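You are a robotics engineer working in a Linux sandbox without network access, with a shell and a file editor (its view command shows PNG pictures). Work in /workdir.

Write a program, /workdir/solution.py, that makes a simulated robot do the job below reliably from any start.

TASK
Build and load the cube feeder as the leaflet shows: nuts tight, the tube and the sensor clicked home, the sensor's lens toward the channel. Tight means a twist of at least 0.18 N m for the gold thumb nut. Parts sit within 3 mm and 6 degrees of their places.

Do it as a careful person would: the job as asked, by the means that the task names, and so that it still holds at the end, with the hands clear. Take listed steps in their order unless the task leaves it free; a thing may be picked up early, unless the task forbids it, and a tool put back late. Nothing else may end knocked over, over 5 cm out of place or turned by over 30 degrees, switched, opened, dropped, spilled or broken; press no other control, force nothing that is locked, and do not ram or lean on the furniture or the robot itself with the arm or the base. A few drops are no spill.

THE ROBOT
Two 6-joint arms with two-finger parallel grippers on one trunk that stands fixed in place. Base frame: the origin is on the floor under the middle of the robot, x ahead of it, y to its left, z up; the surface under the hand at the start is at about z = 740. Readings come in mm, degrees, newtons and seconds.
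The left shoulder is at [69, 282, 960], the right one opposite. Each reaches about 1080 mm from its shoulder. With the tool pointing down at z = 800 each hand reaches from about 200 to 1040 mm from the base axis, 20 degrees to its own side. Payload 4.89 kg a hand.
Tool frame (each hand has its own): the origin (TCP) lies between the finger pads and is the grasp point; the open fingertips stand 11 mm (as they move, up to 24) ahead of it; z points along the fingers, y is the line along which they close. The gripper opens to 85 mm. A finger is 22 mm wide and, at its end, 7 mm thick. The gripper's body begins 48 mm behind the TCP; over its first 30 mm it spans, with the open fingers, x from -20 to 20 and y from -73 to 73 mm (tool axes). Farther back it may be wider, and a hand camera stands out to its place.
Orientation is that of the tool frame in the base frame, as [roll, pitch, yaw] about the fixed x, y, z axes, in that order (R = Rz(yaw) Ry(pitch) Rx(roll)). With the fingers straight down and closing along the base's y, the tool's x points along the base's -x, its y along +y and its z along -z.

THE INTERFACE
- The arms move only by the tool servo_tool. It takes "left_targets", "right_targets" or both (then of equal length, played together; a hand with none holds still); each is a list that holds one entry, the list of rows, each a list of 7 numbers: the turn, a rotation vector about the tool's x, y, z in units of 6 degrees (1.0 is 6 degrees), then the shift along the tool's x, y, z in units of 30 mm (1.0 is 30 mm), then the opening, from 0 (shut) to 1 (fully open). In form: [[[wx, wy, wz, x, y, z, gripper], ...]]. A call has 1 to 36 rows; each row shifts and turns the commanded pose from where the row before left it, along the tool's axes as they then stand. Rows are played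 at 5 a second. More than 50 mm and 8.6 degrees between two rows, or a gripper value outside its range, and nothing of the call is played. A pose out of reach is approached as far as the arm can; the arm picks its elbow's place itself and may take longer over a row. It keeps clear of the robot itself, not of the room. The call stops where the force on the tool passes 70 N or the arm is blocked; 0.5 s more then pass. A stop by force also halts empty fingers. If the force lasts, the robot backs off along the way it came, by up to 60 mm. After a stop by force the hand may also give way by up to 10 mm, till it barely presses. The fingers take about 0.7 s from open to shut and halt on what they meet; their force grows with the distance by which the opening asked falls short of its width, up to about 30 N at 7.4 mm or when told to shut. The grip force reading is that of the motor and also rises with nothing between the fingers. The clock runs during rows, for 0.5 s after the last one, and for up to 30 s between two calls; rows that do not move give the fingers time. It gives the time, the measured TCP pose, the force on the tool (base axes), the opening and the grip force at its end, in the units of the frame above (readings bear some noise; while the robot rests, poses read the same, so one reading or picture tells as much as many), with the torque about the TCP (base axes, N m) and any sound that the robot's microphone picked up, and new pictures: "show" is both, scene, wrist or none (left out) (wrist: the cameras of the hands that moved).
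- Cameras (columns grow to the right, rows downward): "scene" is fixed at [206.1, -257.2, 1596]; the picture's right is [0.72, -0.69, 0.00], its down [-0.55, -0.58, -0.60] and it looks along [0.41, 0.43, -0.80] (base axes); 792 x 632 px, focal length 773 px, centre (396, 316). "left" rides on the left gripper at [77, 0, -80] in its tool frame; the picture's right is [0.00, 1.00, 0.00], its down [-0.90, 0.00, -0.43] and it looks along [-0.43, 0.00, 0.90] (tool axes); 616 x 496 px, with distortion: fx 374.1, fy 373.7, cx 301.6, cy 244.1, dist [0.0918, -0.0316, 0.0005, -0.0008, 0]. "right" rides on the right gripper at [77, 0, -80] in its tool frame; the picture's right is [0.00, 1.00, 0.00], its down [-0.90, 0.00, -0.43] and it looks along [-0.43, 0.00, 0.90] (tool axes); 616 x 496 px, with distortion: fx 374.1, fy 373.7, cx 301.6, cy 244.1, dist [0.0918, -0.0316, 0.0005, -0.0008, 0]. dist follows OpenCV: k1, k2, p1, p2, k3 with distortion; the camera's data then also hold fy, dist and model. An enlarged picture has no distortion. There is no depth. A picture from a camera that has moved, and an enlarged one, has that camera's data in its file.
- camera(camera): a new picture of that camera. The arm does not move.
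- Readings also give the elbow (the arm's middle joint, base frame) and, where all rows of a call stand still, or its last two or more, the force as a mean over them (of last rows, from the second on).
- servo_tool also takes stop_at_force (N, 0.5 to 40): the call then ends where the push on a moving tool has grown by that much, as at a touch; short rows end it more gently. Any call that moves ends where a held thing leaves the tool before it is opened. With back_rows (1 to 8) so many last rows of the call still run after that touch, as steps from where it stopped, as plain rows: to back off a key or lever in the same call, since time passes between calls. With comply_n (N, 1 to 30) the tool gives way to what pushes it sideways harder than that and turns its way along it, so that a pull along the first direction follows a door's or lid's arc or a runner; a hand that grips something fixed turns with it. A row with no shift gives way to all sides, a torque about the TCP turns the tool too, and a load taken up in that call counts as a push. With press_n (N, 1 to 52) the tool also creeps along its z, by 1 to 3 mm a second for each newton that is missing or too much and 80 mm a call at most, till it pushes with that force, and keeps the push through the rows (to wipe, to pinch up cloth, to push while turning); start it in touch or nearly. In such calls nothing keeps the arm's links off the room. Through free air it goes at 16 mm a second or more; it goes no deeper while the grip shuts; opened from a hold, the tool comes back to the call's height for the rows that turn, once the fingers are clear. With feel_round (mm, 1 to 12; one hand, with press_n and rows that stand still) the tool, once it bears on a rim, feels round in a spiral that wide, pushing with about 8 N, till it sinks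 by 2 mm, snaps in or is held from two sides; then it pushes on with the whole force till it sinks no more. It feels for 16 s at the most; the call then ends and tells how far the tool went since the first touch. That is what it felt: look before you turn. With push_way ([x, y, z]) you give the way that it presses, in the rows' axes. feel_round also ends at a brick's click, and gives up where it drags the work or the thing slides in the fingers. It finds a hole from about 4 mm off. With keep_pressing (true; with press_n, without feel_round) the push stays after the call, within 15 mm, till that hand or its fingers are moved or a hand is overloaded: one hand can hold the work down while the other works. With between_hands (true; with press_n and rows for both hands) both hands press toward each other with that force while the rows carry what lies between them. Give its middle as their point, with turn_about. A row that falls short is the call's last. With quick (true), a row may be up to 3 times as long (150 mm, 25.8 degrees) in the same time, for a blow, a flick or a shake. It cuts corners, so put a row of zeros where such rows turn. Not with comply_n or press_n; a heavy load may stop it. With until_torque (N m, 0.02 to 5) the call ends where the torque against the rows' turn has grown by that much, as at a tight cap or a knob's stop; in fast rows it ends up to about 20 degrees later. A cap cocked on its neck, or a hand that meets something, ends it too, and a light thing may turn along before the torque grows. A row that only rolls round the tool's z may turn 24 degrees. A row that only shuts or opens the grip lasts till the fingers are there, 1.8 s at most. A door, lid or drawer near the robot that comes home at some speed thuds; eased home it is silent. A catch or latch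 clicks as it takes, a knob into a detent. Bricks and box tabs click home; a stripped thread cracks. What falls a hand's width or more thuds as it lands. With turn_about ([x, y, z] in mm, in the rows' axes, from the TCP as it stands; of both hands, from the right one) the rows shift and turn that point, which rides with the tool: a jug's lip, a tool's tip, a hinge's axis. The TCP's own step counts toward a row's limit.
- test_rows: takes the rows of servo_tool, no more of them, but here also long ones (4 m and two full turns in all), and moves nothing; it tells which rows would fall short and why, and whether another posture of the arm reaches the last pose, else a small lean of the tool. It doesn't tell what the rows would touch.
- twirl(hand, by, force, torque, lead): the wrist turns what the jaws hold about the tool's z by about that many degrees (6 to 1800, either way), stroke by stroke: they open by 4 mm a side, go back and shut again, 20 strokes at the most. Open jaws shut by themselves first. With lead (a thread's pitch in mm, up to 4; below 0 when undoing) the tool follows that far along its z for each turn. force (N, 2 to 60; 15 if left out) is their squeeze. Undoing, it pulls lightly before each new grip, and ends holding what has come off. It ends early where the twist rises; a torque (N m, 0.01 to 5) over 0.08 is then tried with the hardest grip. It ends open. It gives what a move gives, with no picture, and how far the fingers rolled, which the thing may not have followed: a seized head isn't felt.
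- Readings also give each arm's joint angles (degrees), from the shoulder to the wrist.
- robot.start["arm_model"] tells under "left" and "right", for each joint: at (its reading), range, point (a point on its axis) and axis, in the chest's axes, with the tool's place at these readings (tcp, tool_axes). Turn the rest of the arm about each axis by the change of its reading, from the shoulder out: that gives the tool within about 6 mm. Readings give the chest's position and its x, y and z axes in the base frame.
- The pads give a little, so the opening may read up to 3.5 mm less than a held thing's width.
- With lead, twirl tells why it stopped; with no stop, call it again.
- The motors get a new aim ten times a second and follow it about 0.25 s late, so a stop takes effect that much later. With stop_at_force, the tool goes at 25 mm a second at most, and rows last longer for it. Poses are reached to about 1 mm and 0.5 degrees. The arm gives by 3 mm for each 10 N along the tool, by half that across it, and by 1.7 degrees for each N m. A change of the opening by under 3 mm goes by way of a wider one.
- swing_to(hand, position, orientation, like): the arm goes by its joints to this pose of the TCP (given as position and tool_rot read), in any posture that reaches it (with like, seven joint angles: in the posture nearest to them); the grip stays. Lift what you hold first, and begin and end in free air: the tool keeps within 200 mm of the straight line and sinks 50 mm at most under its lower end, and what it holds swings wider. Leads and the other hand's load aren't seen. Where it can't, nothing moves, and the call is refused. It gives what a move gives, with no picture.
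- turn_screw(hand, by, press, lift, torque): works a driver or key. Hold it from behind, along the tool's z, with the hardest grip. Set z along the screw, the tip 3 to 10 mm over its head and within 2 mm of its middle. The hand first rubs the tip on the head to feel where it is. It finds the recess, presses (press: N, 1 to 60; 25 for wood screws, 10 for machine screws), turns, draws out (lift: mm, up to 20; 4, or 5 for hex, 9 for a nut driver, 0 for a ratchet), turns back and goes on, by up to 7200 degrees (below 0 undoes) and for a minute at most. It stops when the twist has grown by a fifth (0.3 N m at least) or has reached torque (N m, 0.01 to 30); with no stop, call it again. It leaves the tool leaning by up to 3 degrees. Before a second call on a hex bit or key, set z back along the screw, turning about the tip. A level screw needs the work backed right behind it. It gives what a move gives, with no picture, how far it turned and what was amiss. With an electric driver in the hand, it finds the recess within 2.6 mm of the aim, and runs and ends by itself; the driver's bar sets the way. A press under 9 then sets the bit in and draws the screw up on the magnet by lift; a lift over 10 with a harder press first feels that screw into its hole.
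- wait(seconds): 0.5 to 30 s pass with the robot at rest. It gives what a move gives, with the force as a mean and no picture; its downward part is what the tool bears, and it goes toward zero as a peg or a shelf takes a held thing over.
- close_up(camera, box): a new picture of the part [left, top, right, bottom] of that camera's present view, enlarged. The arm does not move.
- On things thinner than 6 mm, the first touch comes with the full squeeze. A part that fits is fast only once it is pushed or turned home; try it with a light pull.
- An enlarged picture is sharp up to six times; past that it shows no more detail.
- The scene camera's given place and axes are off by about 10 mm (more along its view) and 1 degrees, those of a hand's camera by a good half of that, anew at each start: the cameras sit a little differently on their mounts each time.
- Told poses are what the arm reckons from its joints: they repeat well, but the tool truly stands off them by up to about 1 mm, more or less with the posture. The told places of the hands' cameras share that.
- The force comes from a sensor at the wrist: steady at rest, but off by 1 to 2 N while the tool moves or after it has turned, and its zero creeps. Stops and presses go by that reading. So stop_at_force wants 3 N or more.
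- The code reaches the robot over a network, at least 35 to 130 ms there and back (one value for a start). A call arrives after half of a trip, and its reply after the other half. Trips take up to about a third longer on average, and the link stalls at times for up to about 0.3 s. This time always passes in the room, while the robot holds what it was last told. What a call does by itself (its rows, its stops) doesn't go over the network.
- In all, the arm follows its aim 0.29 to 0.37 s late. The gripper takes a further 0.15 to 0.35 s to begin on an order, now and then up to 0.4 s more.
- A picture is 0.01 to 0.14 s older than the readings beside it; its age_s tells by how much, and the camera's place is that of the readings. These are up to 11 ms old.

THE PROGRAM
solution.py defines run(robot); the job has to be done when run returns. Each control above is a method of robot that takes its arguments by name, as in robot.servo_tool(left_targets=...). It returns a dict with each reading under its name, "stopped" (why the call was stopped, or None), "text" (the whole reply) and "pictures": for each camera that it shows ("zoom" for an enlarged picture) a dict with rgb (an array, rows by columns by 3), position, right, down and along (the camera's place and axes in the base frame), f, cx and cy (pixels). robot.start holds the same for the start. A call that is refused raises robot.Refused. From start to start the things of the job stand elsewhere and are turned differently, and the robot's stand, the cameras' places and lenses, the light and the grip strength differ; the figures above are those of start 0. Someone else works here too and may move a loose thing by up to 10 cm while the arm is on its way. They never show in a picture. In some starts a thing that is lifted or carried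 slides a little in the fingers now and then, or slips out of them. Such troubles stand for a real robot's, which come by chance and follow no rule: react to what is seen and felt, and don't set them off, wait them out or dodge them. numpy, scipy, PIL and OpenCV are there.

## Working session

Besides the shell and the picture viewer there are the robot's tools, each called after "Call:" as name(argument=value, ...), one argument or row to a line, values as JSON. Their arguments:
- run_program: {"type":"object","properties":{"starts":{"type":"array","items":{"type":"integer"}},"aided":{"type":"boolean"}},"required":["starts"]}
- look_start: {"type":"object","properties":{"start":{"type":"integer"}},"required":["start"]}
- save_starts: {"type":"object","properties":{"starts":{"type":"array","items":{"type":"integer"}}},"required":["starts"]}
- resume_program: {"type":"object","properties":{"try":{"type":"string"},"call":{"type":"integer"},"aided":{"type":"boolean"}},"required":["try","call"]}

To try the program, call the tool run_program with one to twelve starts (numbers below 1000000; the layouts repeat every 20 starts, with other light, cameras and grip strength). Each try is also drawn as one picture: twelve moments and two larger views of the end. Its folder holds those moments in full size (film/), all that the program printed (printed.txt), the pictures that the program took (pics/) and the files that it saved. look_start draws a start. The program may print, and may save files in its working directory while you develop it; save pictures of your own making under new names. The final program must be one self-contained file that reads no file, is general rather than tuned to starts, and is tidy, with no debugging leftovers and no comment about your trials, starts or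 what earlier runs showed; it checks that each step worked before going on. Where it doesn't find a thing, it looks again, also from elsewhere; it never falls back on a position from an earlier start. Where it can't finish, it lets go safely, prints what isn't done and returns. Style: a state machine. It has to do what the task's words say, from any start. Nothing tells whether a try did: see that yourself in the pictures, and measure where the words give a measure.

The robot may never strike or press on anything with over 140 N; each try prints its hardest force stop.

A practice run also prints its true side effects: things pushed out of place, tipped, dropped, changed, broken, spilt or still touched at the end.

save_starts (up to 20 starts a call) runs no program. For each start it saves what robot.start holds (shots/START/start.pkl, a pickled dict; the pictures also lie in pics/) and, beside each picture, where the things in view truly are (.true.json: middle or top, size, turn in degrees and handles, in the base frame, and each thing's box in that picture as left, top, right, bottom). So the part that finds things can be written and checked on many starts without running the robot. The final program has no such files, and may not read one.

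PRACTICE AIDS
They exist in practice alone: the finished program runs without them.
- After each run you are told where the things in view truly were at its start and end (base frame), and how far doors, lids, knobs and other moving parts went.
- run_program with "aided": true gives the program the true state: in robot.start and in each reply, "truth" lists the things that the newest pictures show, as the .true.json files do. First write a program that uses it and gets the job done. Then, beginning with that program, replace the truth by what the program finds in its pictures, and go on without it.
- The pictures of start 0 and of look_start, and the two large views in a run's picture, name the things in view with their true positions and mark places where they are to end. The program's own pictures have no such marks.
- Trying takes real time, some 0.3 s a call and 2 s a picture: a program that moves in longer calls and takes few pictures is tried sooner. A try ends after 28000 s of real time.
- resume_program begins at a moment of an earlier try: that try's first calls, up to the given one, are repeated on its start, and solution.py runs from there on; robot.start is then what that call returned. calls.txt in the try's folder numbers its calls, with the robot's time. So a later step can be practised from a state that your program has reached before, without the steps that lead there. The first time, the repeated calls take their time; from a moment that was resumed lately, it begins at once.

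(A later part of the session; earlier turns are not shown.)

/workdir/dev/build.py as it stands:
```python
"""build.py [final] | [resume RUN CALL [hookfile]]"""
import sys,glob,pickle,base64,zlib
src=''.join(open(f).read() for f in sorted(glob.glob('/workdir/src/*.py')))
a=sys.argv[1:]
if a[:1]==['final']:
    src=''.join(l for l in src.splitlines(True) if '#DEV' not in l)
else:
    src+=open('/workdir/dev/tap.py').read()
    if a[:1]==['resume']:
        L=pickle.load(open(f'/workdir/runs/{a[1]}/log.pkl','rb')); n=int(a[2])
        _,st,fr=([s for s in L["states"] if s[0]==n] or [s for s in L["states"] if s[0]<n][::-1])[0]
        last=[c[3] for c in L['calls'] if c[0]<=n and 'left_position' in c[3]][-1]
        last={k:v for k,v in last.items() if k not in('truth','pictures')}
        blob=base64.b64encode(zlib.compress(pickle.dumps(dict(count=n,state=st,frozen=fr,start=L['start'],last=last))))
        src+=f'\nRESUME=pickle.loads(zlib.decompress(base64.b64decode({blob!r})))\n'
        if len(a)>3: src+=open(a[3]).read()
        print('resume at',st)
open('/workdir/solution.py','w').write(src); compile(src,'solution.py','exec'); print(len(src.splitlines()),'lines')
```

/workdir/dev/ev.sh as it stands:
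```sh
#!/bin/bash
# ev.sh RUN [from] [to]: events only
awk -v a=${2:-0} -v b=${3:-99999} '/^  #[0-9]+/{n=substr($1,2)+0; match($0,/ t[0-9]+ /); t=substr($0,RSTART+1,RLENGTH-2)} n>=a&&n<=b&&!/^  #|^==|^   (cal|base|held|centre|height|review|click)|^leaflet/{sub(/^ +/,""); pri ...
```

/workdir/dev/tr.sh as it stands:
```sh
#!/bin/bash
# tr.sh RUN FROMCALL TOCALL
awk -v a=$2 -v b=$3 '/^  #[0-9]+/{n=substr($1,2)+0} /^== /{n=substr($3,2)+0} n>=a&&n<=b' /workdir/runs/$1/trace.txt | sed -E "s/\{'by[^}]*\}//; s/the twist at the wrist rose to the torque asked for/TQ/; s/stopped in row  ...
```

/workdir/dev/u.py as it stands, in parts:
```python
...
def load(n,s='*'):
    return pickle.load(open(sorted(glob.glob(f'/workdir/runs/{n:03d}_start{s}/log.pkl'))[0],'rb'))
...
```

```bash
cd /workdir && cp -r src src_v3 && python dev/build.py && cat dev/core.py dev/u.py dev/t8.py dev/t9.py dev/t9b.py dev/h1.py; ls runs
```

```text
1918 lines
from u import *
import os
for f in sorted(glob.glob('/workdir/src/*.py')):
    exec(compile(open(f).read(),f,'exec'))
def mkview(p,mount=np.eye(4),tint=None):
    told=shift(*p['position']); told[:3,:3]=Rotation.from_matrix(np.column_stack([p['right'],p['down'],p['along']])).as_matrix()
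    rgb=np.asarray(p['rgb'],np.float32)
    if tint is None: tint=np.median(rgb[:300].reshape(-1,3),0)
    v=View(rgb,np.array([p['f'],p.get('fy') or p['f']]),np.array([p['cx'],p['cy']])-.5,None if p.get('dist') is None else np.array(p['dist'],float),told@mount,tint.astype(np.float32))
    v.told=told
    if 'tool' in p:
        t,R=p['tool']; T=shift(*t); T[:3,:3]=R; v.tool=T
        v=v.behind([(finger_shape(round(p['width'])),T)])
    return v
def draw(view,items,up=1,text=''):
    im=cv2.resize(np.clip(view.rgb,0,255).astype(np.uint8),None,fx=up,fy=up,interpolation=cv2.INTER_CUBIC)
    for shape,pose in items:
        rows,px,n=view.edge_points(shape,inverse(view.pose)@pose)
        if not len(px): continue
        off,con=view.find_edges(px,n,2)
        for p,o,c in zip(px,off,con):
            q=((p+.5)*up-.5)
            cv2.circle(im,(int(q[0]*16),int(q[1]*16)),22,(0,255,0) if abs(o)<1.5 and c>EDGE_CONTRAST else (255,0,255),-1,cv2.LINE_AA,4)
    if text: cv2.putText(im,text,(3,20),0,.7,(255,255,0),2)
    return im
import pickle,numpy as np,glob,json,cv2
from PIL import Image
from scipy.spatial.transform import Rotation as Ro
np.set_printoptions(suppress=True,precision=3,linewidth=200)
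def load(n,s='*'):
    return pickle.load(open(sorted(glob.glob(f'/workdir/runs/{n:03d}_start{s}/log.pkl'))[0],'rb'))
def mosaic(ims,cols,name,scale=1.):
    h=max(i.shape[0] for i in ims);w=max(i.shape[1] for i in ims)
    rows=(len(ims)+cols-1)//cols
    M=np.zeros((rows*h,cols*w,3),np.uint8)
    for k,i in enumerate(ims):
        if i.ndim==2: i=np.dstack([i]*3)
        M[k//cols*h:k//cols*h+i.shape[0],k%cols*w:k%cols*w+i.shape[1]]=i
    if scale!=1: M=cv2.resize(M,None,fx=scale,fy=scale,interpolation=cv2.INTER_AREA if scale<1 else cv2.INTER_CUBIC)
    Image.fromarray(M).save('/workdir/pics/'+name+'.png')
from rl import *
import sys
NAMES={'pusher':'blue pusher','sensor':'green sensor','bridge':'orange bridge','nut':'gold thumb nut','tube':'magazine tube','weight':'steel weight'}
def truth_of(r,n,kind,near_pt):
    ts=[t for t in r.calls[n][3].get('truth',[]) if t['name']==NAMES.get(kind.name,kind.name)]
    return min(ts,key=lambda t:np.linalg.norm(np.array(t['centre'])-near_pt),default=None)
if __name__=='__main__':
  for d in sorted(glob.glob('/workdir/runs/01[2567]_*')):
    r=Run(os.path.basename(d)); first=None
    for n in r.pics('CARRY ALIGN INSERT CENTRE SET_DOWN'):
        if r.calls[n][1]!='close_up': continue
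        j=r.job(n)
        if j.held is None: continue
        k=j.part.kind; t=truth_of(r,n,k,position(j.arm.pose))
        if t is None: continue
        own=apply(inverse(j.arm.pose),t['centre']); nominal=inverse(j.plan_now.grip)
        dv=own-apply(nominal,k.shape.middle); dt=t['tilt']-lean(j.arm.pose@nominal)
        if np.linalg.norm(dv)>2.6 or abs(dt)>1.6: print(r.name,n,j.state,k.name,np.round(dv,1),'dtilt %.1f'%dt,'true tilt',t['tilt'])
        elif t['tilt']>1.5 and j.state=='CENTRE': print('   ',r.name,n,'tilted by me',t['tilt'])
from t8 import *
import sys,collections
part=int(sys.argv[1]); out=[]
rng=np.random.default_rng(part)
for d in sorted(glob.glob('/workdir/runs/01[2567]_*'))[part::2]:
    r=Run(os.path.basename(d))
    for n in r.pics('CARRY ALIGN INSERT CENTRE SET_DOWN'):
        if r.calls[n][1]!='close_up': continue
        j,v=r.view(n)
        if j.held is None: continue
        k=j.part.kind; t=truth_of(r,n,k,position(j.arm.pose))
        if t is None: continue
        v=v.behind(j.bench.opaque_solids()); T=j.arm.pose
        held=j.held if angle_between(j.held,inverse(j.plan_now.grip))<2.8 else inverse(j.plan_now.grip)
        for sw in (0,rng.choice([-20,-10,-6,6,10,20])):
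            h=nudged(held,np.array([0,0,0,0,sw,0]),apply(inverse(held),(0,0,15)))
            s=held_match(v,k,T,h); a,b,dl=held_match.last
            ang=lambda x: rotation_vector(inverse(T)@x.pose@inverse(held))[1]
            out.append((r.name,n,j.state,k.name,sw,dl,a.edges,ang(b),ang(s),np.linalg.norm(s.middle-t['centre']),s.edges))
pickle.dump(out,open(f'/tmp/t9_{part}.pkl','wb'))
import pickle,numpy as np
o=sum((pickle.load(open(f'/tmp/t9_{p}.pkl','rb')) for p in (0,1)),[])
for k in sorted({x[3] for x in o}):
    z=[x for x in o if x[3]==k and x[4]==0]
    print(k,len(z),'dl top',np.round(sorted(x[5] for x in z)[-4:],2),'edges low',np.round(sorted(x[6] for x in z)[:3],2),'err top',np.round(sorted(x[9] for x in z)[-3:],1), 'recovered',{s:'%d/%d'%(sum(abs(x[8])<3 for x in o if x[3]==k and abs(x[4])==s),sum(1 for x in o if x[3]==k and abs(x[4])==s)) for s in (6,10,20)})
for x in o:
    if x[4]==0 and (abs(x[8])>1.5 or x[9]>2.3): print(x[:4],np.round(x[5:],2))
def HOOK(job):
    arm = job.arm; arm.aim = arm.pose; arm.opening = 38
    def truth(tag):
        print(" T", tag, [(t['centre'][2], t['yaw']) for t in arm.reply.get('truth', []) if 'nut' in t['name']][:1], arm.reading("ft_torque")[2], arm.reading("tool_rot")[2], arm.reading("position")[2], arm.reply.get("fingers rolled"), arm.reply.get("strokes"), arm.reply["stopped"])
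    job.robot.camera(camera=arm.name)
    for tq in (0.1, 0.1, 0.14, 0.14, 0.18, 0.18, 0.2, 0.22, 0.22, 0.25, 0.25, 0.28):
        arm.call("twirl", hand=arm.name, by=400, lead=1, torque=tq); truth(tq)
        arm.move(shift(*position(job.seat)) @ turn(z=heading(arm.pose @ POINTING_DOWN)) @ grip_pose(NUT.handles[0], 0))
    return State.DONE
002_start0
003_start0
004_start0
005_start0
006_start0
007_start1
007_start10
007_start2
007_start3
007_start4
007_start5
007_start6
007_start7
007_start8
007_start9
008_start0
008_start11
008_start12
008_start13
008_start14
008_start15
008_start16
008_start17
008_start18
008_start19
009_start0
009_start2
009_start7
010_start0
011_start0
011_start1
011_start2
011_start3
012_start10
012_start11
012_start4
012_start5
012_start6
012_start7
012_start8
012_start9
013_start6
014_start6
015_start11
015_start12
015_start6
016_start11
016_start12
016_start6
017_start11
017_start12
017_start6
018_start13
018_start14
018_start15
018_start16
```

Call:
run_program(
  starts=[4,5,6,7,8,9,10,11],
  aided=true,
)

```text
start 4: the program ran to its end; ended at 915 s after 324 calls; force stops 0; side effects: none; picture: runs/019_start4/film.png
truly, at the start (base frame, mm): blue pusher middle [864.0, 208.0, 765.0], turned 4.0 degrees; orange bridge middle [553.0, 93.0, 751.0], turned -13.0 degrees; purple cube middle [802.0, -292.0, 752.0], turned -106.0 degrees; white cube middle [888.0, 73.0, 752.0], turned -29.0 degrees; pink cube middle [523.0, -180.0, 752.0], turned 174.0 degrees; steel weight middle [546.0, -122.0, 762.0], turned -46.0 degrees; gold thumb nut middle [781.0, -101.0, 747.0], turned -80.0 degrees; gold thumb nut middle [883.0, -186.0, 747.0], turned -110.0 degrees; magazine tube middle [609.0, -79.0, 771.0],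 turned -130.0 degrees; green sensor middle [862.0, 3.0, 762.0], turned -164.0 degrees; sensor stand middle [715.0, 405.0, 748.0], turned -90.0 degrees
truly, at the end (base frame, mm): blue pusher middle [745.0, 110.0, 783.0], turned -90.0 degrees; orange bridge middle [745.0, 60.0, 796.0], turned -90.0 degrees; white cube middle [745.0, 59.0, 795.0], turned 0.0 degrees; pink cube middle [745.0, 59.0, 820.0], turned -90.0 degrees; steel weight middle [746.0, 60.0, 855.0], turned 0.0 degrees; gold thumb nut middle [689.0, 60.0, 800.0], turned -139.0 degrees; gold thumb nut middle [801.0, 60.0, 800.0], turned -108.0 degrees; magazine tube middle [745.0, 60.0, 824.0], turned -90.0 degrees; green sensor middle [793.0, -15.0, 772.0], turned -89.0 degrees; sensor stand middle [715.0, 405.0, 748.0], turned -90.0 degrees
done 10 real 745 s {'servo_tool': 296, 'camera': 43, 'close_up': 63, 'twirl': 257}

start 5: the program ran to its end; ended at 989 s after 350 calls; force stops 0; side effects: none; picture: runs/019_start5/film.png
truly, at the start (base frame, mm): blue pusher middle [865.0, 153.0, 765.0], turned 82.0 degrees; orange bridge middle [639.0, 224.0, 751.0], turned -40.0 degrees; purple cube middle [886.0, 21.0, 752.0], turned 101.0 degrees; white cube middle [827.0, -168.0, 752.0], turned -163.0 degrees; pink cube middle [693.0, -58.0, 752.0], turned -125.0 degrees; steel weight middle [617.0, 49.0, 762.0], turned 40.0 degrees; gold thumb nut middle [843.0, 69.0, 747.0], turned 174.0 degrees; gold thumb nut middle [743.0, -257.0, 747.0], turned 140.0 degrees; magazine tube middle [761.0, -84.0, 771.0], turned -97.0 degrees; green sensor middle [572.0, 371.0, 762.0], turned -66.0 degrees; sensor stand middle [715.0, 455.0, 748.0], turned -90.0 degrees
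truly, at the end (base frame, mm): blue pusher middle [745.0, 160.0, 783.0], turned -90.0 degrees; orange bridge middle [745.0, 110.0, 796.0], turned -90.0 degrees; white cube middle [745.0, 111.0, 795.0], turned 180.0 degrees; pink cube middle [746.0, 109.0, 820.0], turned -89.0 degrees; steel weight middle [745.0, 110.0, 855.0], turned 90.0 degrees; gold thumb nut middle [689.0, 110.0, 800.0], turned 116.0 degrees; gold thumb nut middle [801.0, 110.0, 800.0], turned 176.0 degrees; magazine tube middle [745.0, 110.0, 824.0], turned -90.0 degrees; green sensor middle [793.0, 35.0, 772.0], turned -90.0 degrees; sensor stand middle [715.0, 455.0, 748.0], turned -90.0 degrees
done 10 real 890 s {'servo_tool': 331, 'camera': 48, 'close_up': 75, 'twirl': 304}
GRASP: the nut is no longer where it was

start 6: the program ran to its end; ended at 910 s after 328 calls; force stops 0; side effects: none; picture: runs/019_start6/film.png
truly, at the start (base frame, mm): blue pusher middle [663.0, 315.0, 765.0], turned 89.0 degrees; orange bridge middle [470.0, 183.0, 751.0], turned 5.0 degrees; purple cube middle [678.0, -273.0, 752.0], turned 153.0 degrees; white cube middle [616.0, -262.0, 752.0], turned 78.0 degrees; pink cube middle [764.0, -61.0, 752.0], turned 178.0 degrees; steel weight middle [792.0, 87.0, 762.0], turned 12.0 degrees; gold thumb nut middle [548.0, 55.0, 747.0], turned -64.0 degrees; gold thumb nut middle [588.0, -167.0, 747.0], turned -109.0 degrees; magazine tube middle [716.0, -154.0, 771.0], turned 38.0 degrees; green sensor middle [609.0, 275.0, 762.0], turned 125.0 degrees; sensor stand middle [615.0, 405.0, 748.0], turned -90.0 degrees; feeder leaflet middle [926.0, 94.0, 873.0], turned -91.0 degrees
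truly, at the end (base frame, mm): blue pusher middle [645.0, 110.0, 783.0], turned -90.0 degrees; orange bridge middle [645.0, 59.0, 796.0], turned -90.0 degrees; white cube middle [644.0, 58.0, 795.0], turned 91.0 degrees; pink cube middle [646.0, 60.0, 820.0], turned 180.0 degrees; steel weight middle [645.0, 60.0, 855.0], turned 0.0 degrees; gold thumb nut middle [589.0, 60.0, 800.0], turned -123.0 degrees; gold thumb nut middle [701.0, 60.0, 800.0], turned -102.0 degrees; magazine tube middle [645.0, 59.0, 824.0], turned 0.0 degrees; green sensor middle [693.0, -15.0, 772.0], turned -89.0 degrees
done 10 real 767 s {'servo_tool': 295, 'camera': 46, 'close_up': 65, 'twirl': 278}

start 7: the program ran to its end; ended at 939 s after 350 calls; force stops 0; side effects: none; picture: runs/019_start7/film.png
truly, at the start (base frame, mm): blue pusher middle [737.0, 223.0, 765.0], turned 74.0 degrees; orange bridge middle [541.0, 162.0, 751.0], turned -81.0 degrees; purple cube middle [511.0, 1.0, 752.0], turned 67.0 degrees; white cube middle [838.0, 16.0, 752.0], turned -50.0 degrees; pink cube middle [814.0, -80.0, 752.0], turned -74.0 degrees; steel weight middle [732.0, -156.0, 762.0], turned -2.0 degrees; gold thumb nut middle [794.0, -127.0, 747.0], turned -86.0 degrees; gold thumb nut middle [491.0, -295.0, 747.0], turned -48.0 degrees; magazine tube middle [486.0, -216.0, 771.0], turned -114.0 degrees; green sensor middle [801.0, 148.0, 762.0], turned 107.0 degrees; sensor stand middle [665.0, 355.0, 748.0], turned -90.0 degrees; scrap tray middle [715.0, 550.0, 751.0], turned -93.0 degrees
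truly, at the end (base frame, mm): blue pusher middle [695.0, 60.0, 783.0], turned -90.0 degrees; orange bridge middle [695.0, 10.0, 796.0], turned -90.0 degrees; purple cube middle [695.0, 12.0, 770.0], turned 88.0 degrees; white cube middle [696.0, 9.0, 795.0], turned 0.0 degrees; pink cube middle [695.0, 9.0, 820.0], turned -89.0 degrees; steel weight middle [695.0, 10.0, 855.0], turned 0.0 degrees; gold thumb nut middle [639.0, 10.0, 800.0], turned -19.0 degrees; gold thumb nut middle [751.0, 10.0, 800.0], turned -5.0 degrees; magazine tube middle [695.0, 10.0, 824.0], turned -89.0 degrees; green sensor middle [743.0, -65.0, 772.0], turned -90.0 degrees; sensor stand middle [665.0, 355.0, 748.0], turned -90.0 degrees; scrap tray middle [715.0, 550.0, 751.0], turned -93.0 degrees
done 10 real 772 s {'servo_tool': 304, 'camera': 49, 'close_up': 74, 'twirl': 251}
GRASP: the bridge is no longer where it was
CARRY: the fingers are empty

start 8: the program ran to its end; ended at 766 s after 217 calls; force stops 0; side effects: none; picture: runs/019_start8/film.png
truly, at the start (base frame, mm): blue pusher middle [649.0, 339.0, 765.0], turned 116.0 degrees; orange bridge middle [812.0, 396.0, 751.0], turned -178.0 degrees; purple cube middle [656.0, -291.0, 752.0], turned -72.0 degrees; white cube middle [861.0, 208.0, 752.0], turned -47.0 degrees; pink cube middle [491.0, -97.0, 752.0], turned 98.0 degrees; steel weight middle [700.0, -37.0, 762.0], turned 63.0 degrees; gold thumb nut middle [676.0, -95.0, 747.0], turned 52.0 degrees; gold thumb nut middle [591.0, -98.0, 747.0], turned -180.0 degrees; magazine tube middle [734.0, -158.0, 771.0], turned -145.0 degrees; green sensor middle [851.0, 288.0, 762.0], turned -11.0 degrees; sensor stand middle [715.0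, 455.0, 748.0], turned -90.0 degrees; feeder leaflet middle [1007.0, 149.0, 873.0], turned -93.0 degrees
truly, at the end (base frame, mm): blue pusher middle [745.0, 160.0, 783.0], turned -90.0 degrees; orange bridge middle [745.0, 110.0, 796.0], turned 90.0 degrees; purple cube middle [656.0, -291.0, 752.0], turned -72.0 degrees; white cube middle [861.0, 208.0, 752.0], turned -47.0 degrees; pink cube middle [491.0, -97.0, 752.0], turned 98.0 degrees; steel weight middle [700.0, -37.0, 762.0], turned 63.0 degrees; gold thumb nut middle [675.0, -188.0, 747.0], turned -122.0 degrees; magazine tube middle [734.0, -158.0, 771.0], turned -145.0 degrees; green sensor middle [793.0, 35.0, 772.0], turned -90.0 degrees; sensor stand middle [715.0, 455.0, 748.0], turned -90.0 degrees
done 4 real 765 s {'servo_tool': 272, 'camera': 31, 'close_up': 49, 'twirl': 118}
PLAN: no grip on the nut is free and in reach
PLAN: no grip on the nut is free and in reach
PLAN: no grip on the nut is free and in reach
PLAN: no grip on the nut is free and in reach
PLAN: no grip on the nut is free and in reach
PLAN: no grip on the nut is free and in reach
PLAN: no grip on the nut is free and in reach
PLAN: no grip on the nut is free and in reach
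PLAN: no grip on the nut is free and in reach
PLAN: no grip on the nut is free and in reach
PLAN: no grip on the nut is free and in reach
not done: second nut tight; tube clicked into the bridge; purple cube in the tube; white cube in the tube; pink cube in the tube; weight on the cubes

start 9: the program ran to its end; ended at 937 s after 327 calls; force stops 0; side effects: none; picture: runs/019_start9/film.png
truly, at the start (base frame, mm): blue pusher middle [663.0, 299.0, 765.0], turned -5.0 degrees; orange bridge middle [855.0, 403.0, 751.0], turned -155.0 degrees; purple cube middle [814.0, -152.0, 752.0], turned 92.0 degrees; white cube middle [529.0, 0.0, 752.0], turned -6.0 degrees; pink cube middle [806.0, -28.0, 752.0], turned 36.0 degrees; steel weight middle [549.0, -149.0, 762.0], turned -93.0 degrees; gold thumb nut middle [706.0, -279.0, 747.0], turned -51.0 degrees; gold thumb nut middle [895.0, -281.0, 747.0], turned -113.0 degrees; magazine tube middle [639.0, -111.0, 771.0], turned 85.0 degrees; green sensor middle [486.0, 109.0, 762.0], turned -139.0 degrees; sensor stand middle [665.0, 405.0, 748.0], turned -90.0 degrees
truly, at the end (base frame, mm): blue pusher middle [694.0, 110.0, 783.0], turned -90.0 degrees; orange bridge middle [695.0, 60.0, 796.0], turned 90.0 degrees; white cube middle [695.0, 60.0, 795.0], turned -1.0 degrees; pink cube middle [695.0, 59.0, 820.0], turned 0.0 degrees; steel weight middle [695.0, 60.0, 855.0], turned -90.0 degrees; gold thumb nut middle [639.0, 60.0, 800.0], turned -52.0 degrees; gold thumb nut middle [751.0, 60.0, 800.0], turned -108.0 degrees; magazine tube middle [695.0, 60.0, 824.0], turned 90.0 degrees; green sensor middle [743.0, -15.0, 772.0], turned -90.0 degrees; sensor stand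 middle [665.0, 405.0, 748.0], turned -90.0 degrees; scrap tray middle [715.0, 600.0, 751.0], turned -93.0 degrees
done 10 real 802 s {'servo_tool': 319, 'camera': 46, 'close_up': 69, 'twirl': 288}

start 10: the program ran to its end; ended at 937 s after 322 calls; force stops 0; side effects: none; picture: runs/019_start10/film.png
truly, at the start (base frame, mm): blue pusher middle [560.0, 123.0, 765.0], turned 142.0 degrees; orange bridge middle [763.0, 281.0, 751.0], turned 43.0 degrees; purple cube middle [835.0, -44.0, 752.0], turned -25.0 degrees; white cube middle [786.0, -114.0, 752.0], turned 102.0 degrees; pink cube middle [875.0, 90.0, 752.0], turned 30.0 degrees; steel weight middle [835.0, -121.0, 762.0], turned -123.0 degrees; gold thumb nut middle [624.0, -63.0, 747.0], turned 53.0 degrees; gold thumb nut middle [552.0, 25.0, 747.0], turned 79.0 degrees; magazine tube middle [767.0, -216.0, 771.0], turned -176.0 degrees; green sensor middle [542.0, 209.0, 762.0], turned 55.0 degrees
truly, at the end (base frame, mm): blue pusher middle [745.0, 111.0, 783.0], turned -90.0 degrees; orange bridge middle [745.0, 61.0, 796.0], turned 90.0 degrees; purple cube middle [745.0, 61.0, 770.0], turned 1.0 degrees; white cube middle [746.0, 60.0, 795.0], turned 90.0 degrees; pink cube middle [745.0, 60.0, 820.0], turned 0.0 degrees; steel weight middle [745.0, 60.0, 855.0], turned -91.0 degrees; gold thumb nut middle [689.0, 60.0, 800.0], turned 13.0 degrees; gold thumb nut middle [801.0, 60.0, 800.0], turned 58.0 degrees; magazine tube middle [745.0, 61.0, 824.0], turned -180.0 degrees; green sensor middle [793.0, -15.0, 772.0], turned -90.0 degrees; sensor stand middle [715.0, 405.0, 748.0], turned -90.0 degrees
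done 10 real 800 s {'servo_tool': 311, 'camera': 46, 'close_up': 68, 'twirl': 290}

start 11: the program ran to its end; ended at 899 s after 323 calls; force stops 0; side effects: none; picture: runs/019_start11/film.png
truly, at the start (base frame, mm): blue pusher middle [525.0, 295.0, 765.0], turned -23.0 degrees; orange bridge middle [723.0, 331.0, 751.0], turned -41.0 degrees; purple cube middle [477.0, 72.0, 752.0], turned 48.0 degrees; white cube middle [549.0, 32.0, 752.0], turned 156.0 degrees; pink cube middle [688.0, -270.0, 752.0], turned -68.0 degrees; steel weight middle [763.0, 0.0, 762.0], turned 45.0 degrees; gold thumb nut middle [716.0, -135.0, 747.0], turned -15.0 degrees; gold thumb nut middle [762.0, 150.0, 747.0], turned 171.0 degrees; magazine tube middle [520.0, -229.0, 771.0], turned 14.0 degrees; green sensor middle [523.0, 135.0, 762.0], turned -11.0 degrees; sensor stand middle [615.0, 405.0, 748.0], turned -90.0 degrees; feeder leaflet middle [924.0, 60.0, 873.0], turned -90.0 degrees
truly, at the end (base frame, mm): blue pusher middle [644.0, 110.0, 783.0], turned -90.0 degrees; orange bridge middle [645.0, 60.0, 796.0], turned -90.0 degrees; purple cube middle [645.0, 60.0, 770.0], turned 90.0 degrees; white cube middle [644.0, 60.0, 795.0], turned 89.0 degrees; pink cube middle [645.0, 60.0, 820.0], turned -90.0 degrees; steel weight middle [645.0, 61.0, 855.0], turned 90.0 degrees; gold thumb nut middle [701.0, 60.0, 800.0], turned -36.0 degrees; gold thumb nut middle [589.0, 60.0, 800.0], turned 116.0 degrees; magazine tube middle [645.0, 60.0, 824.0], turned 1.0 degrees; green sensor middle [693.0, -15.0, 772.0], turned -90.0 degrees; sensor stand middle [615.0, 405.0, 748.0], turned -90.0 degrees
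done 10 real 783 s {'servo_tool': 295, 'camera': 49, 'close_up': 70, 'twirl': 281}
```

```bash
cd /workdir && dev/ev.sh 019_start8 175 217; dev/tr.sh 019_start8 185 205; for s in 4 5 6 7 9 10 11; do grep -h "verify foot\|verify face" runs/019_start$s/trace.txt | awk '{printf "%s %.2f  ", $2,$3}'; echo; done
```

```text
#185 l n6  t570 p[658.5 -184.3 1043.8] r[-179.9 0.1 -179.9] f[1.5 0.2 0.3] tz0.01 w85.1 g0 
== CHOOSE @185 nut
== SEARCH_NEARBY @185 nut
#186 l n7  t572 p[658.6 -183.4 989.8] r[179.9 0.0 179.6] f[1.5 0.2 0.8] tz0.02 w85.1 g0 
seen nut [ 674.9 -187.6  747.7] yaw 3.6 lean 180.0 e0.82 c0.86 1.0
== CHOOSE @188 nut
== PLAN @188 nut
PLAN: no grip on the nut is free and in reach
== RECOVER @188 nut
#189 l n6  t594 p[658.7 -183.7 1044.5] r[179.9 0.0 179.6] f[1.6 -0.2 0.2] tz-0.01 w85.1 g0 
== CHOOSE @189 nut
== SEARCH_NEARBY @189 nut
#190 l n7  t596 p[658.6 -184.0 988.7] r[179.9 -0.1 -179.9] f[1.2 -0.2 0.7] tz0.04 w85.1 g0 
seen nut [ 674.9 -187.4  747.7] yaw 3.6 lean 180.0 e0.86 c0.87 1.0
== CHOOSE @192 nut
== PLAN @192 nut
PLAN: no grip on the nut is free and in reach
== RECOVER @192 nut
#193 l n6  t617 p[658.7 -183.9 1043.6] r[179.9 -0.1 -179.9] f[1.9 0.0 0.3] tz0.03 w85.1 g0 
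== CHOOSE @193 nut
== SEARCH_NEARBY @193 nut
#194 l n7  t620 p[658.6 -183.8 989.6] r[179.9 -0.1 -179.9] f[1.2 0.1 0.3] tz0.05 w85.1 g0 
seen nut [ 674.9 -187.7  747.7] yaw 3.5 lean 180.0 e0.84 c0.87 1.0
== CHOOSE @196 nut
== PLAN @196 nut
PLAN: no grip on the nut is free and in reach
== RECOVER @196 nut
#197 l n6  t641 p[658.7 -183.8 1044.4] r[179.9 -0.1 -179.9] f[1.6 -0.5 0.0] tz0.01 w85.1 g0 
== CHOOSE @197 nut
== SEARCH_NEARBY @197 nut
#198 l n7  t644 p[658.6 -184.0 989.0] r[179.9 -0.1 -179.9] f[1.1 0.1 0.4] tz0.03 w85.1 g0 
seen nut [ 674.8 -187.2  747.7] yaw 3.5 lean 180.0 e0.87 c0.87 1.0
== CHOOSE @200 nut
== PLAN @200 nut
PLAN: no grip on the nut is free and in reach
== RECOVER @200 nut
#201 l n6  t668 p[658.6 -184.4 1044.2] r[180.0 0.1 -179.9] f[1.4 -0.1 0.4] tz0.03 w85.1 g0 
== CHOOSE @201 nut
== SEARCH_NEARBY @201 nut
#202 l n7  t670 p[658.8 -183.9 989.5] r[180.0 0.1 -179.9] f[1.6 -0.2 0.7] tz0.03 w85.1 g0 
seen nut [ 674.8 -187.5  747.7] yaw 3.6 lean 180.0 e0.84 c0.87 1.0
== CHOOSE @204 nut
== PLAN @204 nut
PLAN: no grip on the nut is free and in reach
== RECOVER @204 nut
#205 l n6  t690 p[658.4 -183.0 1043.6] r[180.0 0.1 -179.9] f[1.0 -0.3 0.5] tz0.01 w85.1 g0 
== CHOOSE @205 nut
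== SEARCH_NEARBY @205 nut
foot 2.00  face 0.96  face 0.90  
foot 0.60  face 0.85  face 0.86  
foot 2.60  face 0.82  face 0.92  
foot 0.00  foot -2.60  face 0.81  face 0.91  
foot -2.20  face 0.86  face 0.90  
foot 1.00  face 0.71  face 0.88  
foot -0.20  face 0.84  face 0.93  bash: dev/ev.sh: Permission denied
```

```bash
cd /workdir && for s in 4 5 9; do grep -h " twirl " runs/019_start$s/trace.txt | sed -E "s/ p\[.*tz/ tz/; s/the twist at the wrist rose to the torque asked for/TQ/; s/'lead': 1.0, //" | cut -c1-170; echo; done
```

```text
  #148 twirl r n0 {'by': 900, 'torque': 0.1} t334 tz-0.14 w38.1 g0 fingers rolled: 900.0 | strokes: 6
  #150 twirl r n0 {'by': 900, 'torque': 0.1} t400 tz-0.15 w38.1 g0 fingers rolled: 900.0 | strokes: 6
  #152 twirl r n0 {'by': 900, 'torque': 0.1} t438 tz0.01 w38.1 g0 fingers rolled: 256.0 | strokes: 4 | stopped: TQ
  #154 twirl r n0 {'by': 150, 'torque': 0.28} t453 tz0.02 w38.1 g0 fingers rolled: 7.0 | strokes: 2 | stopped: TQ
  #156 twirl r n0 {'by': 40, 'torque': 0.21} t467 tz0.00 w38.1 g0 fingers rolled: 0.0 | strokes: 2 | stopped: TQ
  #181 twirl r n0 {'by': 900, 'torque': 0.1} t568 tz-0.10 w38.1 g0 fingers rolled: 900.0 | strokes: 6
  #183 twirl r n0 {'by': 900, 'torque': 0.1} t634 tz-0.10 w38.1 g0 fingers rolled: 900.0 | strokes: 6
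  #185 twirl r n0 {'by': 900, 'torque': 0.1} t670 tz-0.03 w38.1 g0 fingers rolled: 240.0 | strokes: 4 | stopped: TQ
  #187 twirl r n0 {'by': 150, 'torque': 0.28} t684 tz-0.04 w38.1 g0 fingers rolled: 7.0 | strokes: 2 | stopped: TQ
  #189 twirl r n0 {'by': 40, 'torque': 0.21} t698 tz-0.02 w38.1 g0 fingers rolled: 0.0 | strokes: 2 | stopped: TQ

  #148 twirl l n0 {'by': 900, 'torque': 0.1} t328 tz-0.04 w37.8 g0 fingers rolled: 900.0 | strokes: 6
  #150 twirl l n0 {'by': 900, 'torque': 0.1} t393 tz-0.04 w37.8 g0 fingers rolled: 900.0 | strokes: 6
  #152 twirl l n0 {'by': 900, 'torque': 0.1} t431 tz-0.02 w37.8 g0 fingers rolled: 222.0 | strokes: 4 | stopped: TQ
  #154 twirl l n0 {'by': 150, 'torque': 0.28} t445 tz-0.02 w37.8 g0 fingers rolled: 0.0 | strokes: 2 | stopped: TQ
  #156 twirl l n0 {'by': 40, 'torque': 0.21} t459 tz-0.02 w37.8 g0 fingers rolled: 0.0 | strokes: 2 | stopped: TQ
  #210 twirl l n0 {'by': 900, 'torque': 0.1} t653 tz-0.01 w37.8 g0 fingers rolled: 900.0 | strokes: 6
  #212 twirl l n0 {'by': 900, 'torque': 0.1} t719 tz-0.01 w37.8 g0 fingers rolled: 900.0 | strokes: 6
  #214 twirl l n0 {'by': 900, 'torque': 0.1} t755 tz-0.01 w37.8 g0 fingers rolled: 221.0 | strokes: 4 | stopped: TQ
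  #216 twirl l n0 {'by': 150, 'torque': 0.28} t770 tz-0.02 w37.8 g0 fingers rolled: 8.0 | strokes: 2 | stopped: TQ
  #218 twirl l n0 {'by': 40, 'torque': 0.21} t785 tz-0.01 w37.8 g0 fingers rolled: 0.0 | strokes: 2 | stopped: TQ

  #147 twirl r n0 {'by': 900, 'torque': 0.1} t329 tz-0.04 w38.1 g0 fingers rolled: 900.0 | strokes: 6
  #149 twirl r n0 {'by': 900, 'torque': 0.1} t394 tz-0.06 w38.1 g0 fingers rolled: 900.0 | strokes: 6
  #151 twirl r n0 {'by': 900, 'torque': 0.1} t431 tz0.00 w38.1 g0 fingers rolled: 255.0 | strokes: 4 | stopped: TQ
  #153 twirl r n0 {'by': 150, 'torque': 0.28} t446 tz0.01 w38.1 g0 fingers rolled: 7.0 | strokes: 2 | stopped: TQ
  #155 twirl r n0 {'by': 40, 'torque': 0.21} t461 tz0.00 w38.1 g0 fingers rolled: 0.0 | strokes: 2 | stopped: TQ
  #180 twirl r n0 {'by': 900, 'torque': 0.1} t569 tz-0.05 w38.1 g0 fingers rolled: 900.0 | strokes: 6
  #182 twirl r n0 {'by': 900, 'torque': 0.1} t636 tz-0.06 w38.1 g0 fingers rolled: 900.0 | strokes: 6
  #184 twirl r n0 {'by': 900, 'torque': 0.1} t673 tz-0.01 w38.1 g0 fingers rolled: 240.0 | strokes: 4 | stopped: TQ
  #186 twirl r n0 {'by': 150, 'torque': 0.28} t688 tz-0.02 w38.1 g0 fingers rolled: 8.0 | strokes: 2 | stopped: TQ
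  #188 twirl r n0 {'by': 40, 'torque': 0.21} t702 tz-0.01 w38.1 g0 fingers rolled: 0.0 | strokes: 2 | stopped: TQ
```

```bash
cd /workdir && chmod +x dev/*.sh; dev/ev.sh 019_start8 150 186; echo; dev/ev.sh 019_start7 60 350 | grep -v "track\|plan"; echo; dev/ev.sh 019_start5 156 210
```

```text
171 t495 verify nut [689. 110. 800.3] yaw -88.9 lean 1.1 e0.96 c0.81 [ 0.12 -0.38 -0.43] [-0.9 -0.6 0.8] [1.37, 1.22, 0.82]
171 t495 done: first nut tight
174 t499 PLAN: no grip on the nut is free and in reach
178 t523 seen nut [ 674.5 -187.5 747.7] yaw 3.5 lean 180.0 e0.82 c0.87 1.0
178 t523 PLAN: no grip on the nut is free and in reach
182 t547 seen nut [ 674.9 -187.2 747.7] yaw 3.5 lean 180.0 e0.84 c0.86 1.0
182 t547 PLAN: no grip on the nut is free and in reach
186 t572 seen nut [ 674.9 -187.6 747.7] yaw 3.6 lean 180.0 e0.82 c0.86 1.0
186 t572 PLAN: no grip on the nut is free and in reach

76 t147 verify pusher [695.1 60.9 780.8] yaw -89.9 lean 1.2 e0.76 c0.98 [-0.92 -0.13 -1.78] [ 0. 1.2 -0.1] [1.25, 1.06, 1.07, 0.84, 0.75]
76 t147 done: pusher in the channel
100 t189 verify sensor [742. -65. 771.9] yaw -90.0 lean 0.5 e0.94 c0.94 [ 0.25 -0.06 -0.31] [ 0.2 -0.5 -0.3] [1.41, 1.41, 1.04]
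100 t189 done: sensor clicked into its socket
110 t204 GRASP: the bridge is no longer where it was
113 t208 seen bridge [599. 189.7 751.2] yaw 99.5 lean 0.0 e0.87 c0.99 1.0
132 t239 verify bridge [694.9 9.9 795.4] yaw 90.0 lean 0.0 e0.79 c0.99 [-0.44 0.16 -0.74] [ 0. -0. -0.1] [1.28, 1.29, 0.83, 0.81]
132 t239 done: bridge on the studs
166 t477 verify nut [638.7 9.9 800.9] yaw -89.8 lean 0.3 e0.97 c0.81 [ 0.11 -0.16 0.01] [-0.1 -0.3 0. ] [1.37, 1.28, 0.82]
166 t477 done: first nut tight
199 t709 verify nut [751.4 10.2 799.9] yaw -90.1 lean 0.7 e0.95 c0.79 [-0.12 0.36 -0.9 ] [ 0.7 0. -0.4] [1.35, 1.26, 0.76]
199 t709 done: second nut tight
215 t735 CARRY: the fingers are empty
222 t751 seen tube [ 545.1 -151.1 771.3] yaw 73.5 lean 0.0 e0.90 c0.99 1.0
243 t786 verify tube [694.6 9.8 824.1] yaw 90.9 lean 0.1 e0.95 c0.16 [-0.04 0.35 0.83] [-0.1 -0. 0.8] [1.03, 0.84, 0.46]
243 t786 done: tube clicked into the bridge
270 t824 verify foot None
273 t827 verify foot -2.59
273 t827 done: purple cube in the tube
297 t862 verify face 0.81
297 t862 done: white cube in the tube
322 t899 verify face 0.90
322 t899 done: pink cube in the tube
344 t931 verify weight [696.2 9.7 852.5] yaw 90.4 lean 0.4 e0.84 c0.93 [ 0.26 -1.28 -1.32] [ 0.4 -0. 0.4] [1.3, 1.17, 1.01, 0.73]
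344 t931 done: weight on the cubes

158 t463 verify nut [688.1 109.2 800.3] yaw -89.5 lean 0.8 e0.96 c0.80 [ 0.02 -0.25 -0.12] [-0.4 -0.7 0.2] [1.36, 1.37, 0.67]
158 t463 done: first nut tight
161 t467 plan right pitch 0 twist 0 30 opening 50 cost 6.85 False
165 t494 track nut [ 743. -257. 747.2] yaw -1.3 lean 0.0 e0.99 c0.91 [-0.69 -0.89 0. ]
169 t498 track nut [ 746.5 -253.6 747.2] yaw -2.2 lean 0.0 e0.04 c0.00 [3.53 3.39 0. ]
169 t498 GRASP: the nut is no longer where it was
172 t502 seen nut [ 759.6 -208.6 747.4] yaw -2.5 lean 0.0 e0.97 c0.90 1.0
172 t502 plan right pitch 0 twist 0 30 opening 50 cost 6.85 False
175 t528 track nut [ 759.9 -208.8 747.4] yaw -0.9 lean 0.0 e0.99 c0.93 [ 0.24 -0.19 0. ]
179 t533 track nut [ 760.1 -209.1 747.4] yaw -4.0 lean 0.0 e0.96 c0.95 [ 0.21 -0.29 0. ]
189 t551 seen nut [459.8 -0.4 747.4] yaw 0.4 lean 0.0 e0.99 c0.93 1.0
189 t551 plan left pitch 0 twist 330 90 opening 50 cost 1.85 True
193 t564 track nut [458.9 -0.1 747.4] yaw 1.7 lean 0.0 e1.00 c0.93 [-0.94 0.38 0. ]
197 t568 track nut [458.4 0.2 747.4] yaw 1.3 lean 0.0 e1.00 c0.95 [-0.52 0.24 0. ]
```

View /workdir/runs/019_start8/film.png

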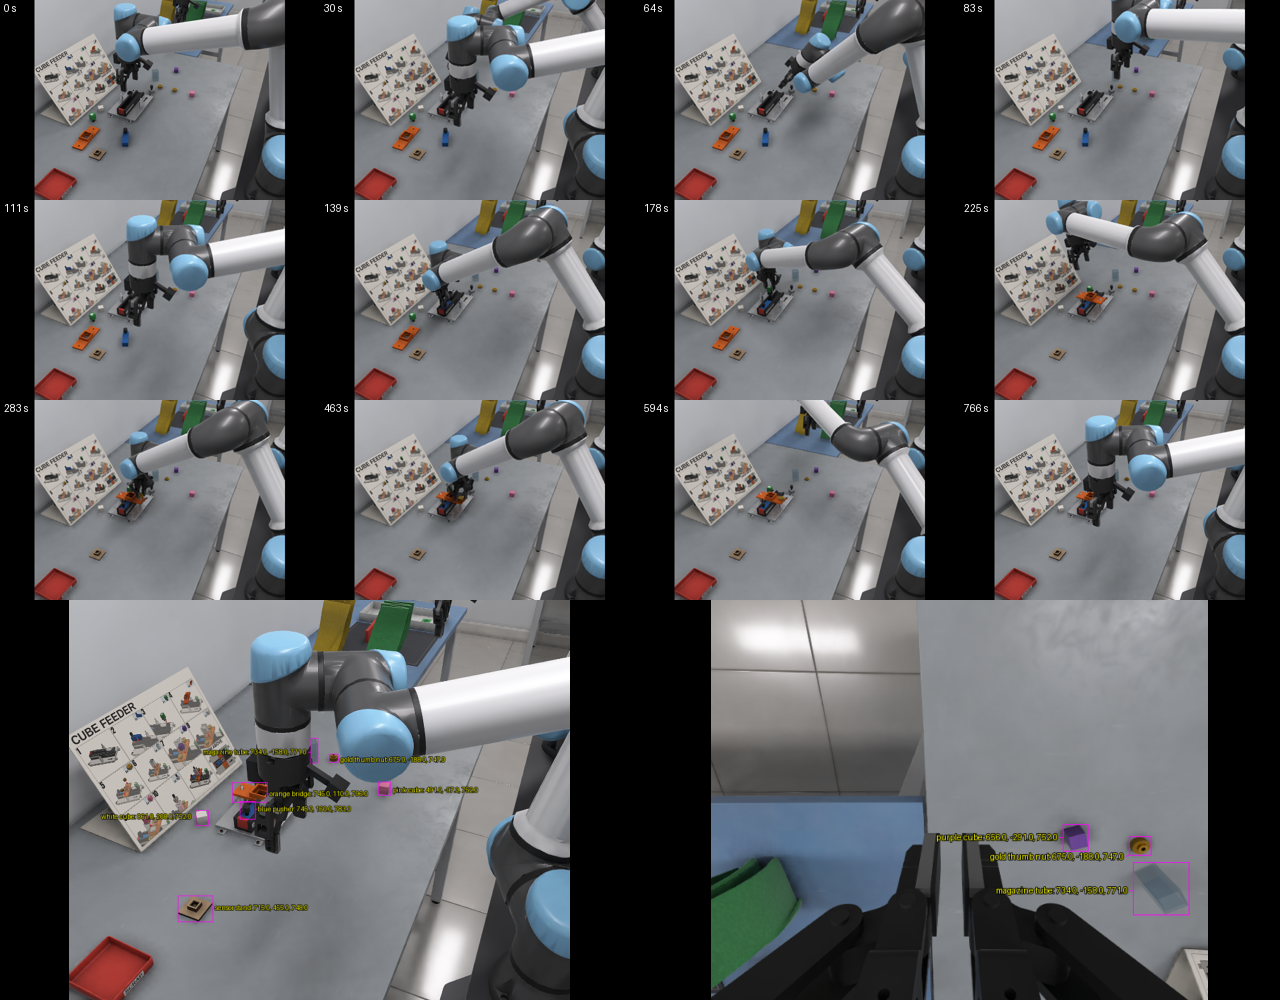

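```bash
cd /workdir && dev/ev.sh 019_start8 125 150; dev/tr.sh 019_start8 134 143; grep -h "plan " runs/019_*/trace.txt runs/012_*/trace.txt | awk '{print $4,$NF}' | sort | uniq -c; python - <<'E'
import pickle
s=pickle.load(open('/workdir/runs/019_start8/log.pkl','rb'))['start']
import pprint; pprint.pprint(s['arm_model']['right'],width=200)
E
```

```text
128 t236 track nut [676.7 -94.6 747.2] yaw -1.5 lean 0.0 e1.00 c0.94 [-1.2 -0.91 0. ]
132 t241 track nut [676.9 -94.6 747.2] yaw -0.8 lean 0.0 e0.96 c0.96 [ 0.25 -0.02 0. ]
137 t247 CARRY: the fingers are empty
139 t251 plan left pitch 0 twist 330 60 opening 50 cost 1.84 True
141 t263 seen nut [ 675.2 -187.1 747.4] yaw -4.8 lean 180.0 e0.97 c0.91 0.65
141 t263 plan left pitch 0 twist 330 60 opening 50 cost 1.84 True
144 t268 track nut [590.9 -98.2 747.2] yaw 6.6 lean 0.0 e1.00 c0.94 [-1.06 -0.91 0. ]
148 t272 track nut [590.8 -98. 747.2] yaw 7.0 lean 0.0 e0.99 c0.94 [-0.1 0.14 0. ]
#134 r n1  t242 p[676.3 -95.0 768.5] r[179.8 -0.1 -149.3] f[-0.2 -0.2 0.0] tz0.01 w25.1 g45 
#135 r n6  t244 p[676.2 -94.9 793.7] r[179.8 -0.1 -149.3] f[-0.2 -0.2 -1.4] tz-0.03 w25.1 g45 
== CARRY @135 nut
held nut [676.9 -94.7 772.4] yaw 0.5 lean 0.0 e0.97 c0.97 [ 0.08 -0.2   0.06] [ 0.  -0.  -0.3]
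#137 r n11  t247 p[685.2 52.3 848.3] r[-180.0 -0.4 -149.3] f[-0.4 0.4 -0.2] tz-0.01 w0.0 g36 stop 8 held thing left the to
CARRY: the fingers are empty
== RECOVER @137 nut
#138 r n5  t250 p[685.5 50.1 848.2] r[-180.0 -0.4 -149.3] f[-0.2 0.1 0.0] tz0.00 w9.6 g0 
#139 r n6  t251 p[685.4 50.0 903.3] r[-180.0 -0.4 -149.3] f[-0.4 -0.2 -0.6] tz-0.03 w9.6 g0 
== CHOOSE @139 nut
== PLAN @139 nut
plan left pitch 0 twist 330 60 opening 50 cost 1.84 True
== APPROACH @139 nut
#140 r n19  t258 p[479.9 -479.9 1060.4] r[179.8 0.0 -179.9] f[-1.3 0.9 1.0] tz-0.01 w9.6 g0 
#141 l n22  t263 p[592.0 -97.6 822.8] r[180.0 -0.1 153.6] f[3.5 -1.4 2.4] tz0.06 w50.2 g0 
seen nut [ 675.2 -187.1  747.4] yaw -4.8 lean 180.0 e0.97 c0.91 0.6521739130434783
== CHOOSE @143 nut
== PLAN @143 nut
plan left pitch 0 twist 330 60 opening 50 cost 1.84 True
== APPROACH @143 nut
      7 -15 True
      2 0 False
    164 0 True
{'at': [-10.65, 17.13, 0.0, 89.03, 106.18, 90.0, -10.65],
 'axis': [[0.0, 0.0, 1.0], [0.1848, 0.9828, 0.0], [0.0, 0.0, 0.0], [0.1848, 0.9828, 0.0], [-0.1848, -0.9828, 0.0], [-0.9828, 0.1848, -0.0003], [0.0004, 0.0, -1.0]],
 'point': [[60.0, -420.0, 0.0], [85.5, -284.4, 0.0], [85.5, -284.4, 0.0], [184.4, -436.3, 406.1], [554.4, -505.9, 297.0], [577.8, -381.0, 297.0], [676.2, -399.5, 197.0]],
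 'range': [[-170.0, 170.0], [-95.0, 112.0], [0.0, 0.0], [2.0, 164.0], [-66.0, 273.0], [-170.0, 170.0], [-175.0, 175.0]],
 'slides': [False, False, False, False, False, False, False],
 'tcp': [676.2, -399.5, 55.0],
 'tool_axes': [[-1.0, 0.0, -0.0004], [0.0, 1.0, 0.0], [0.0004, 0.0, -1.0]]}
```

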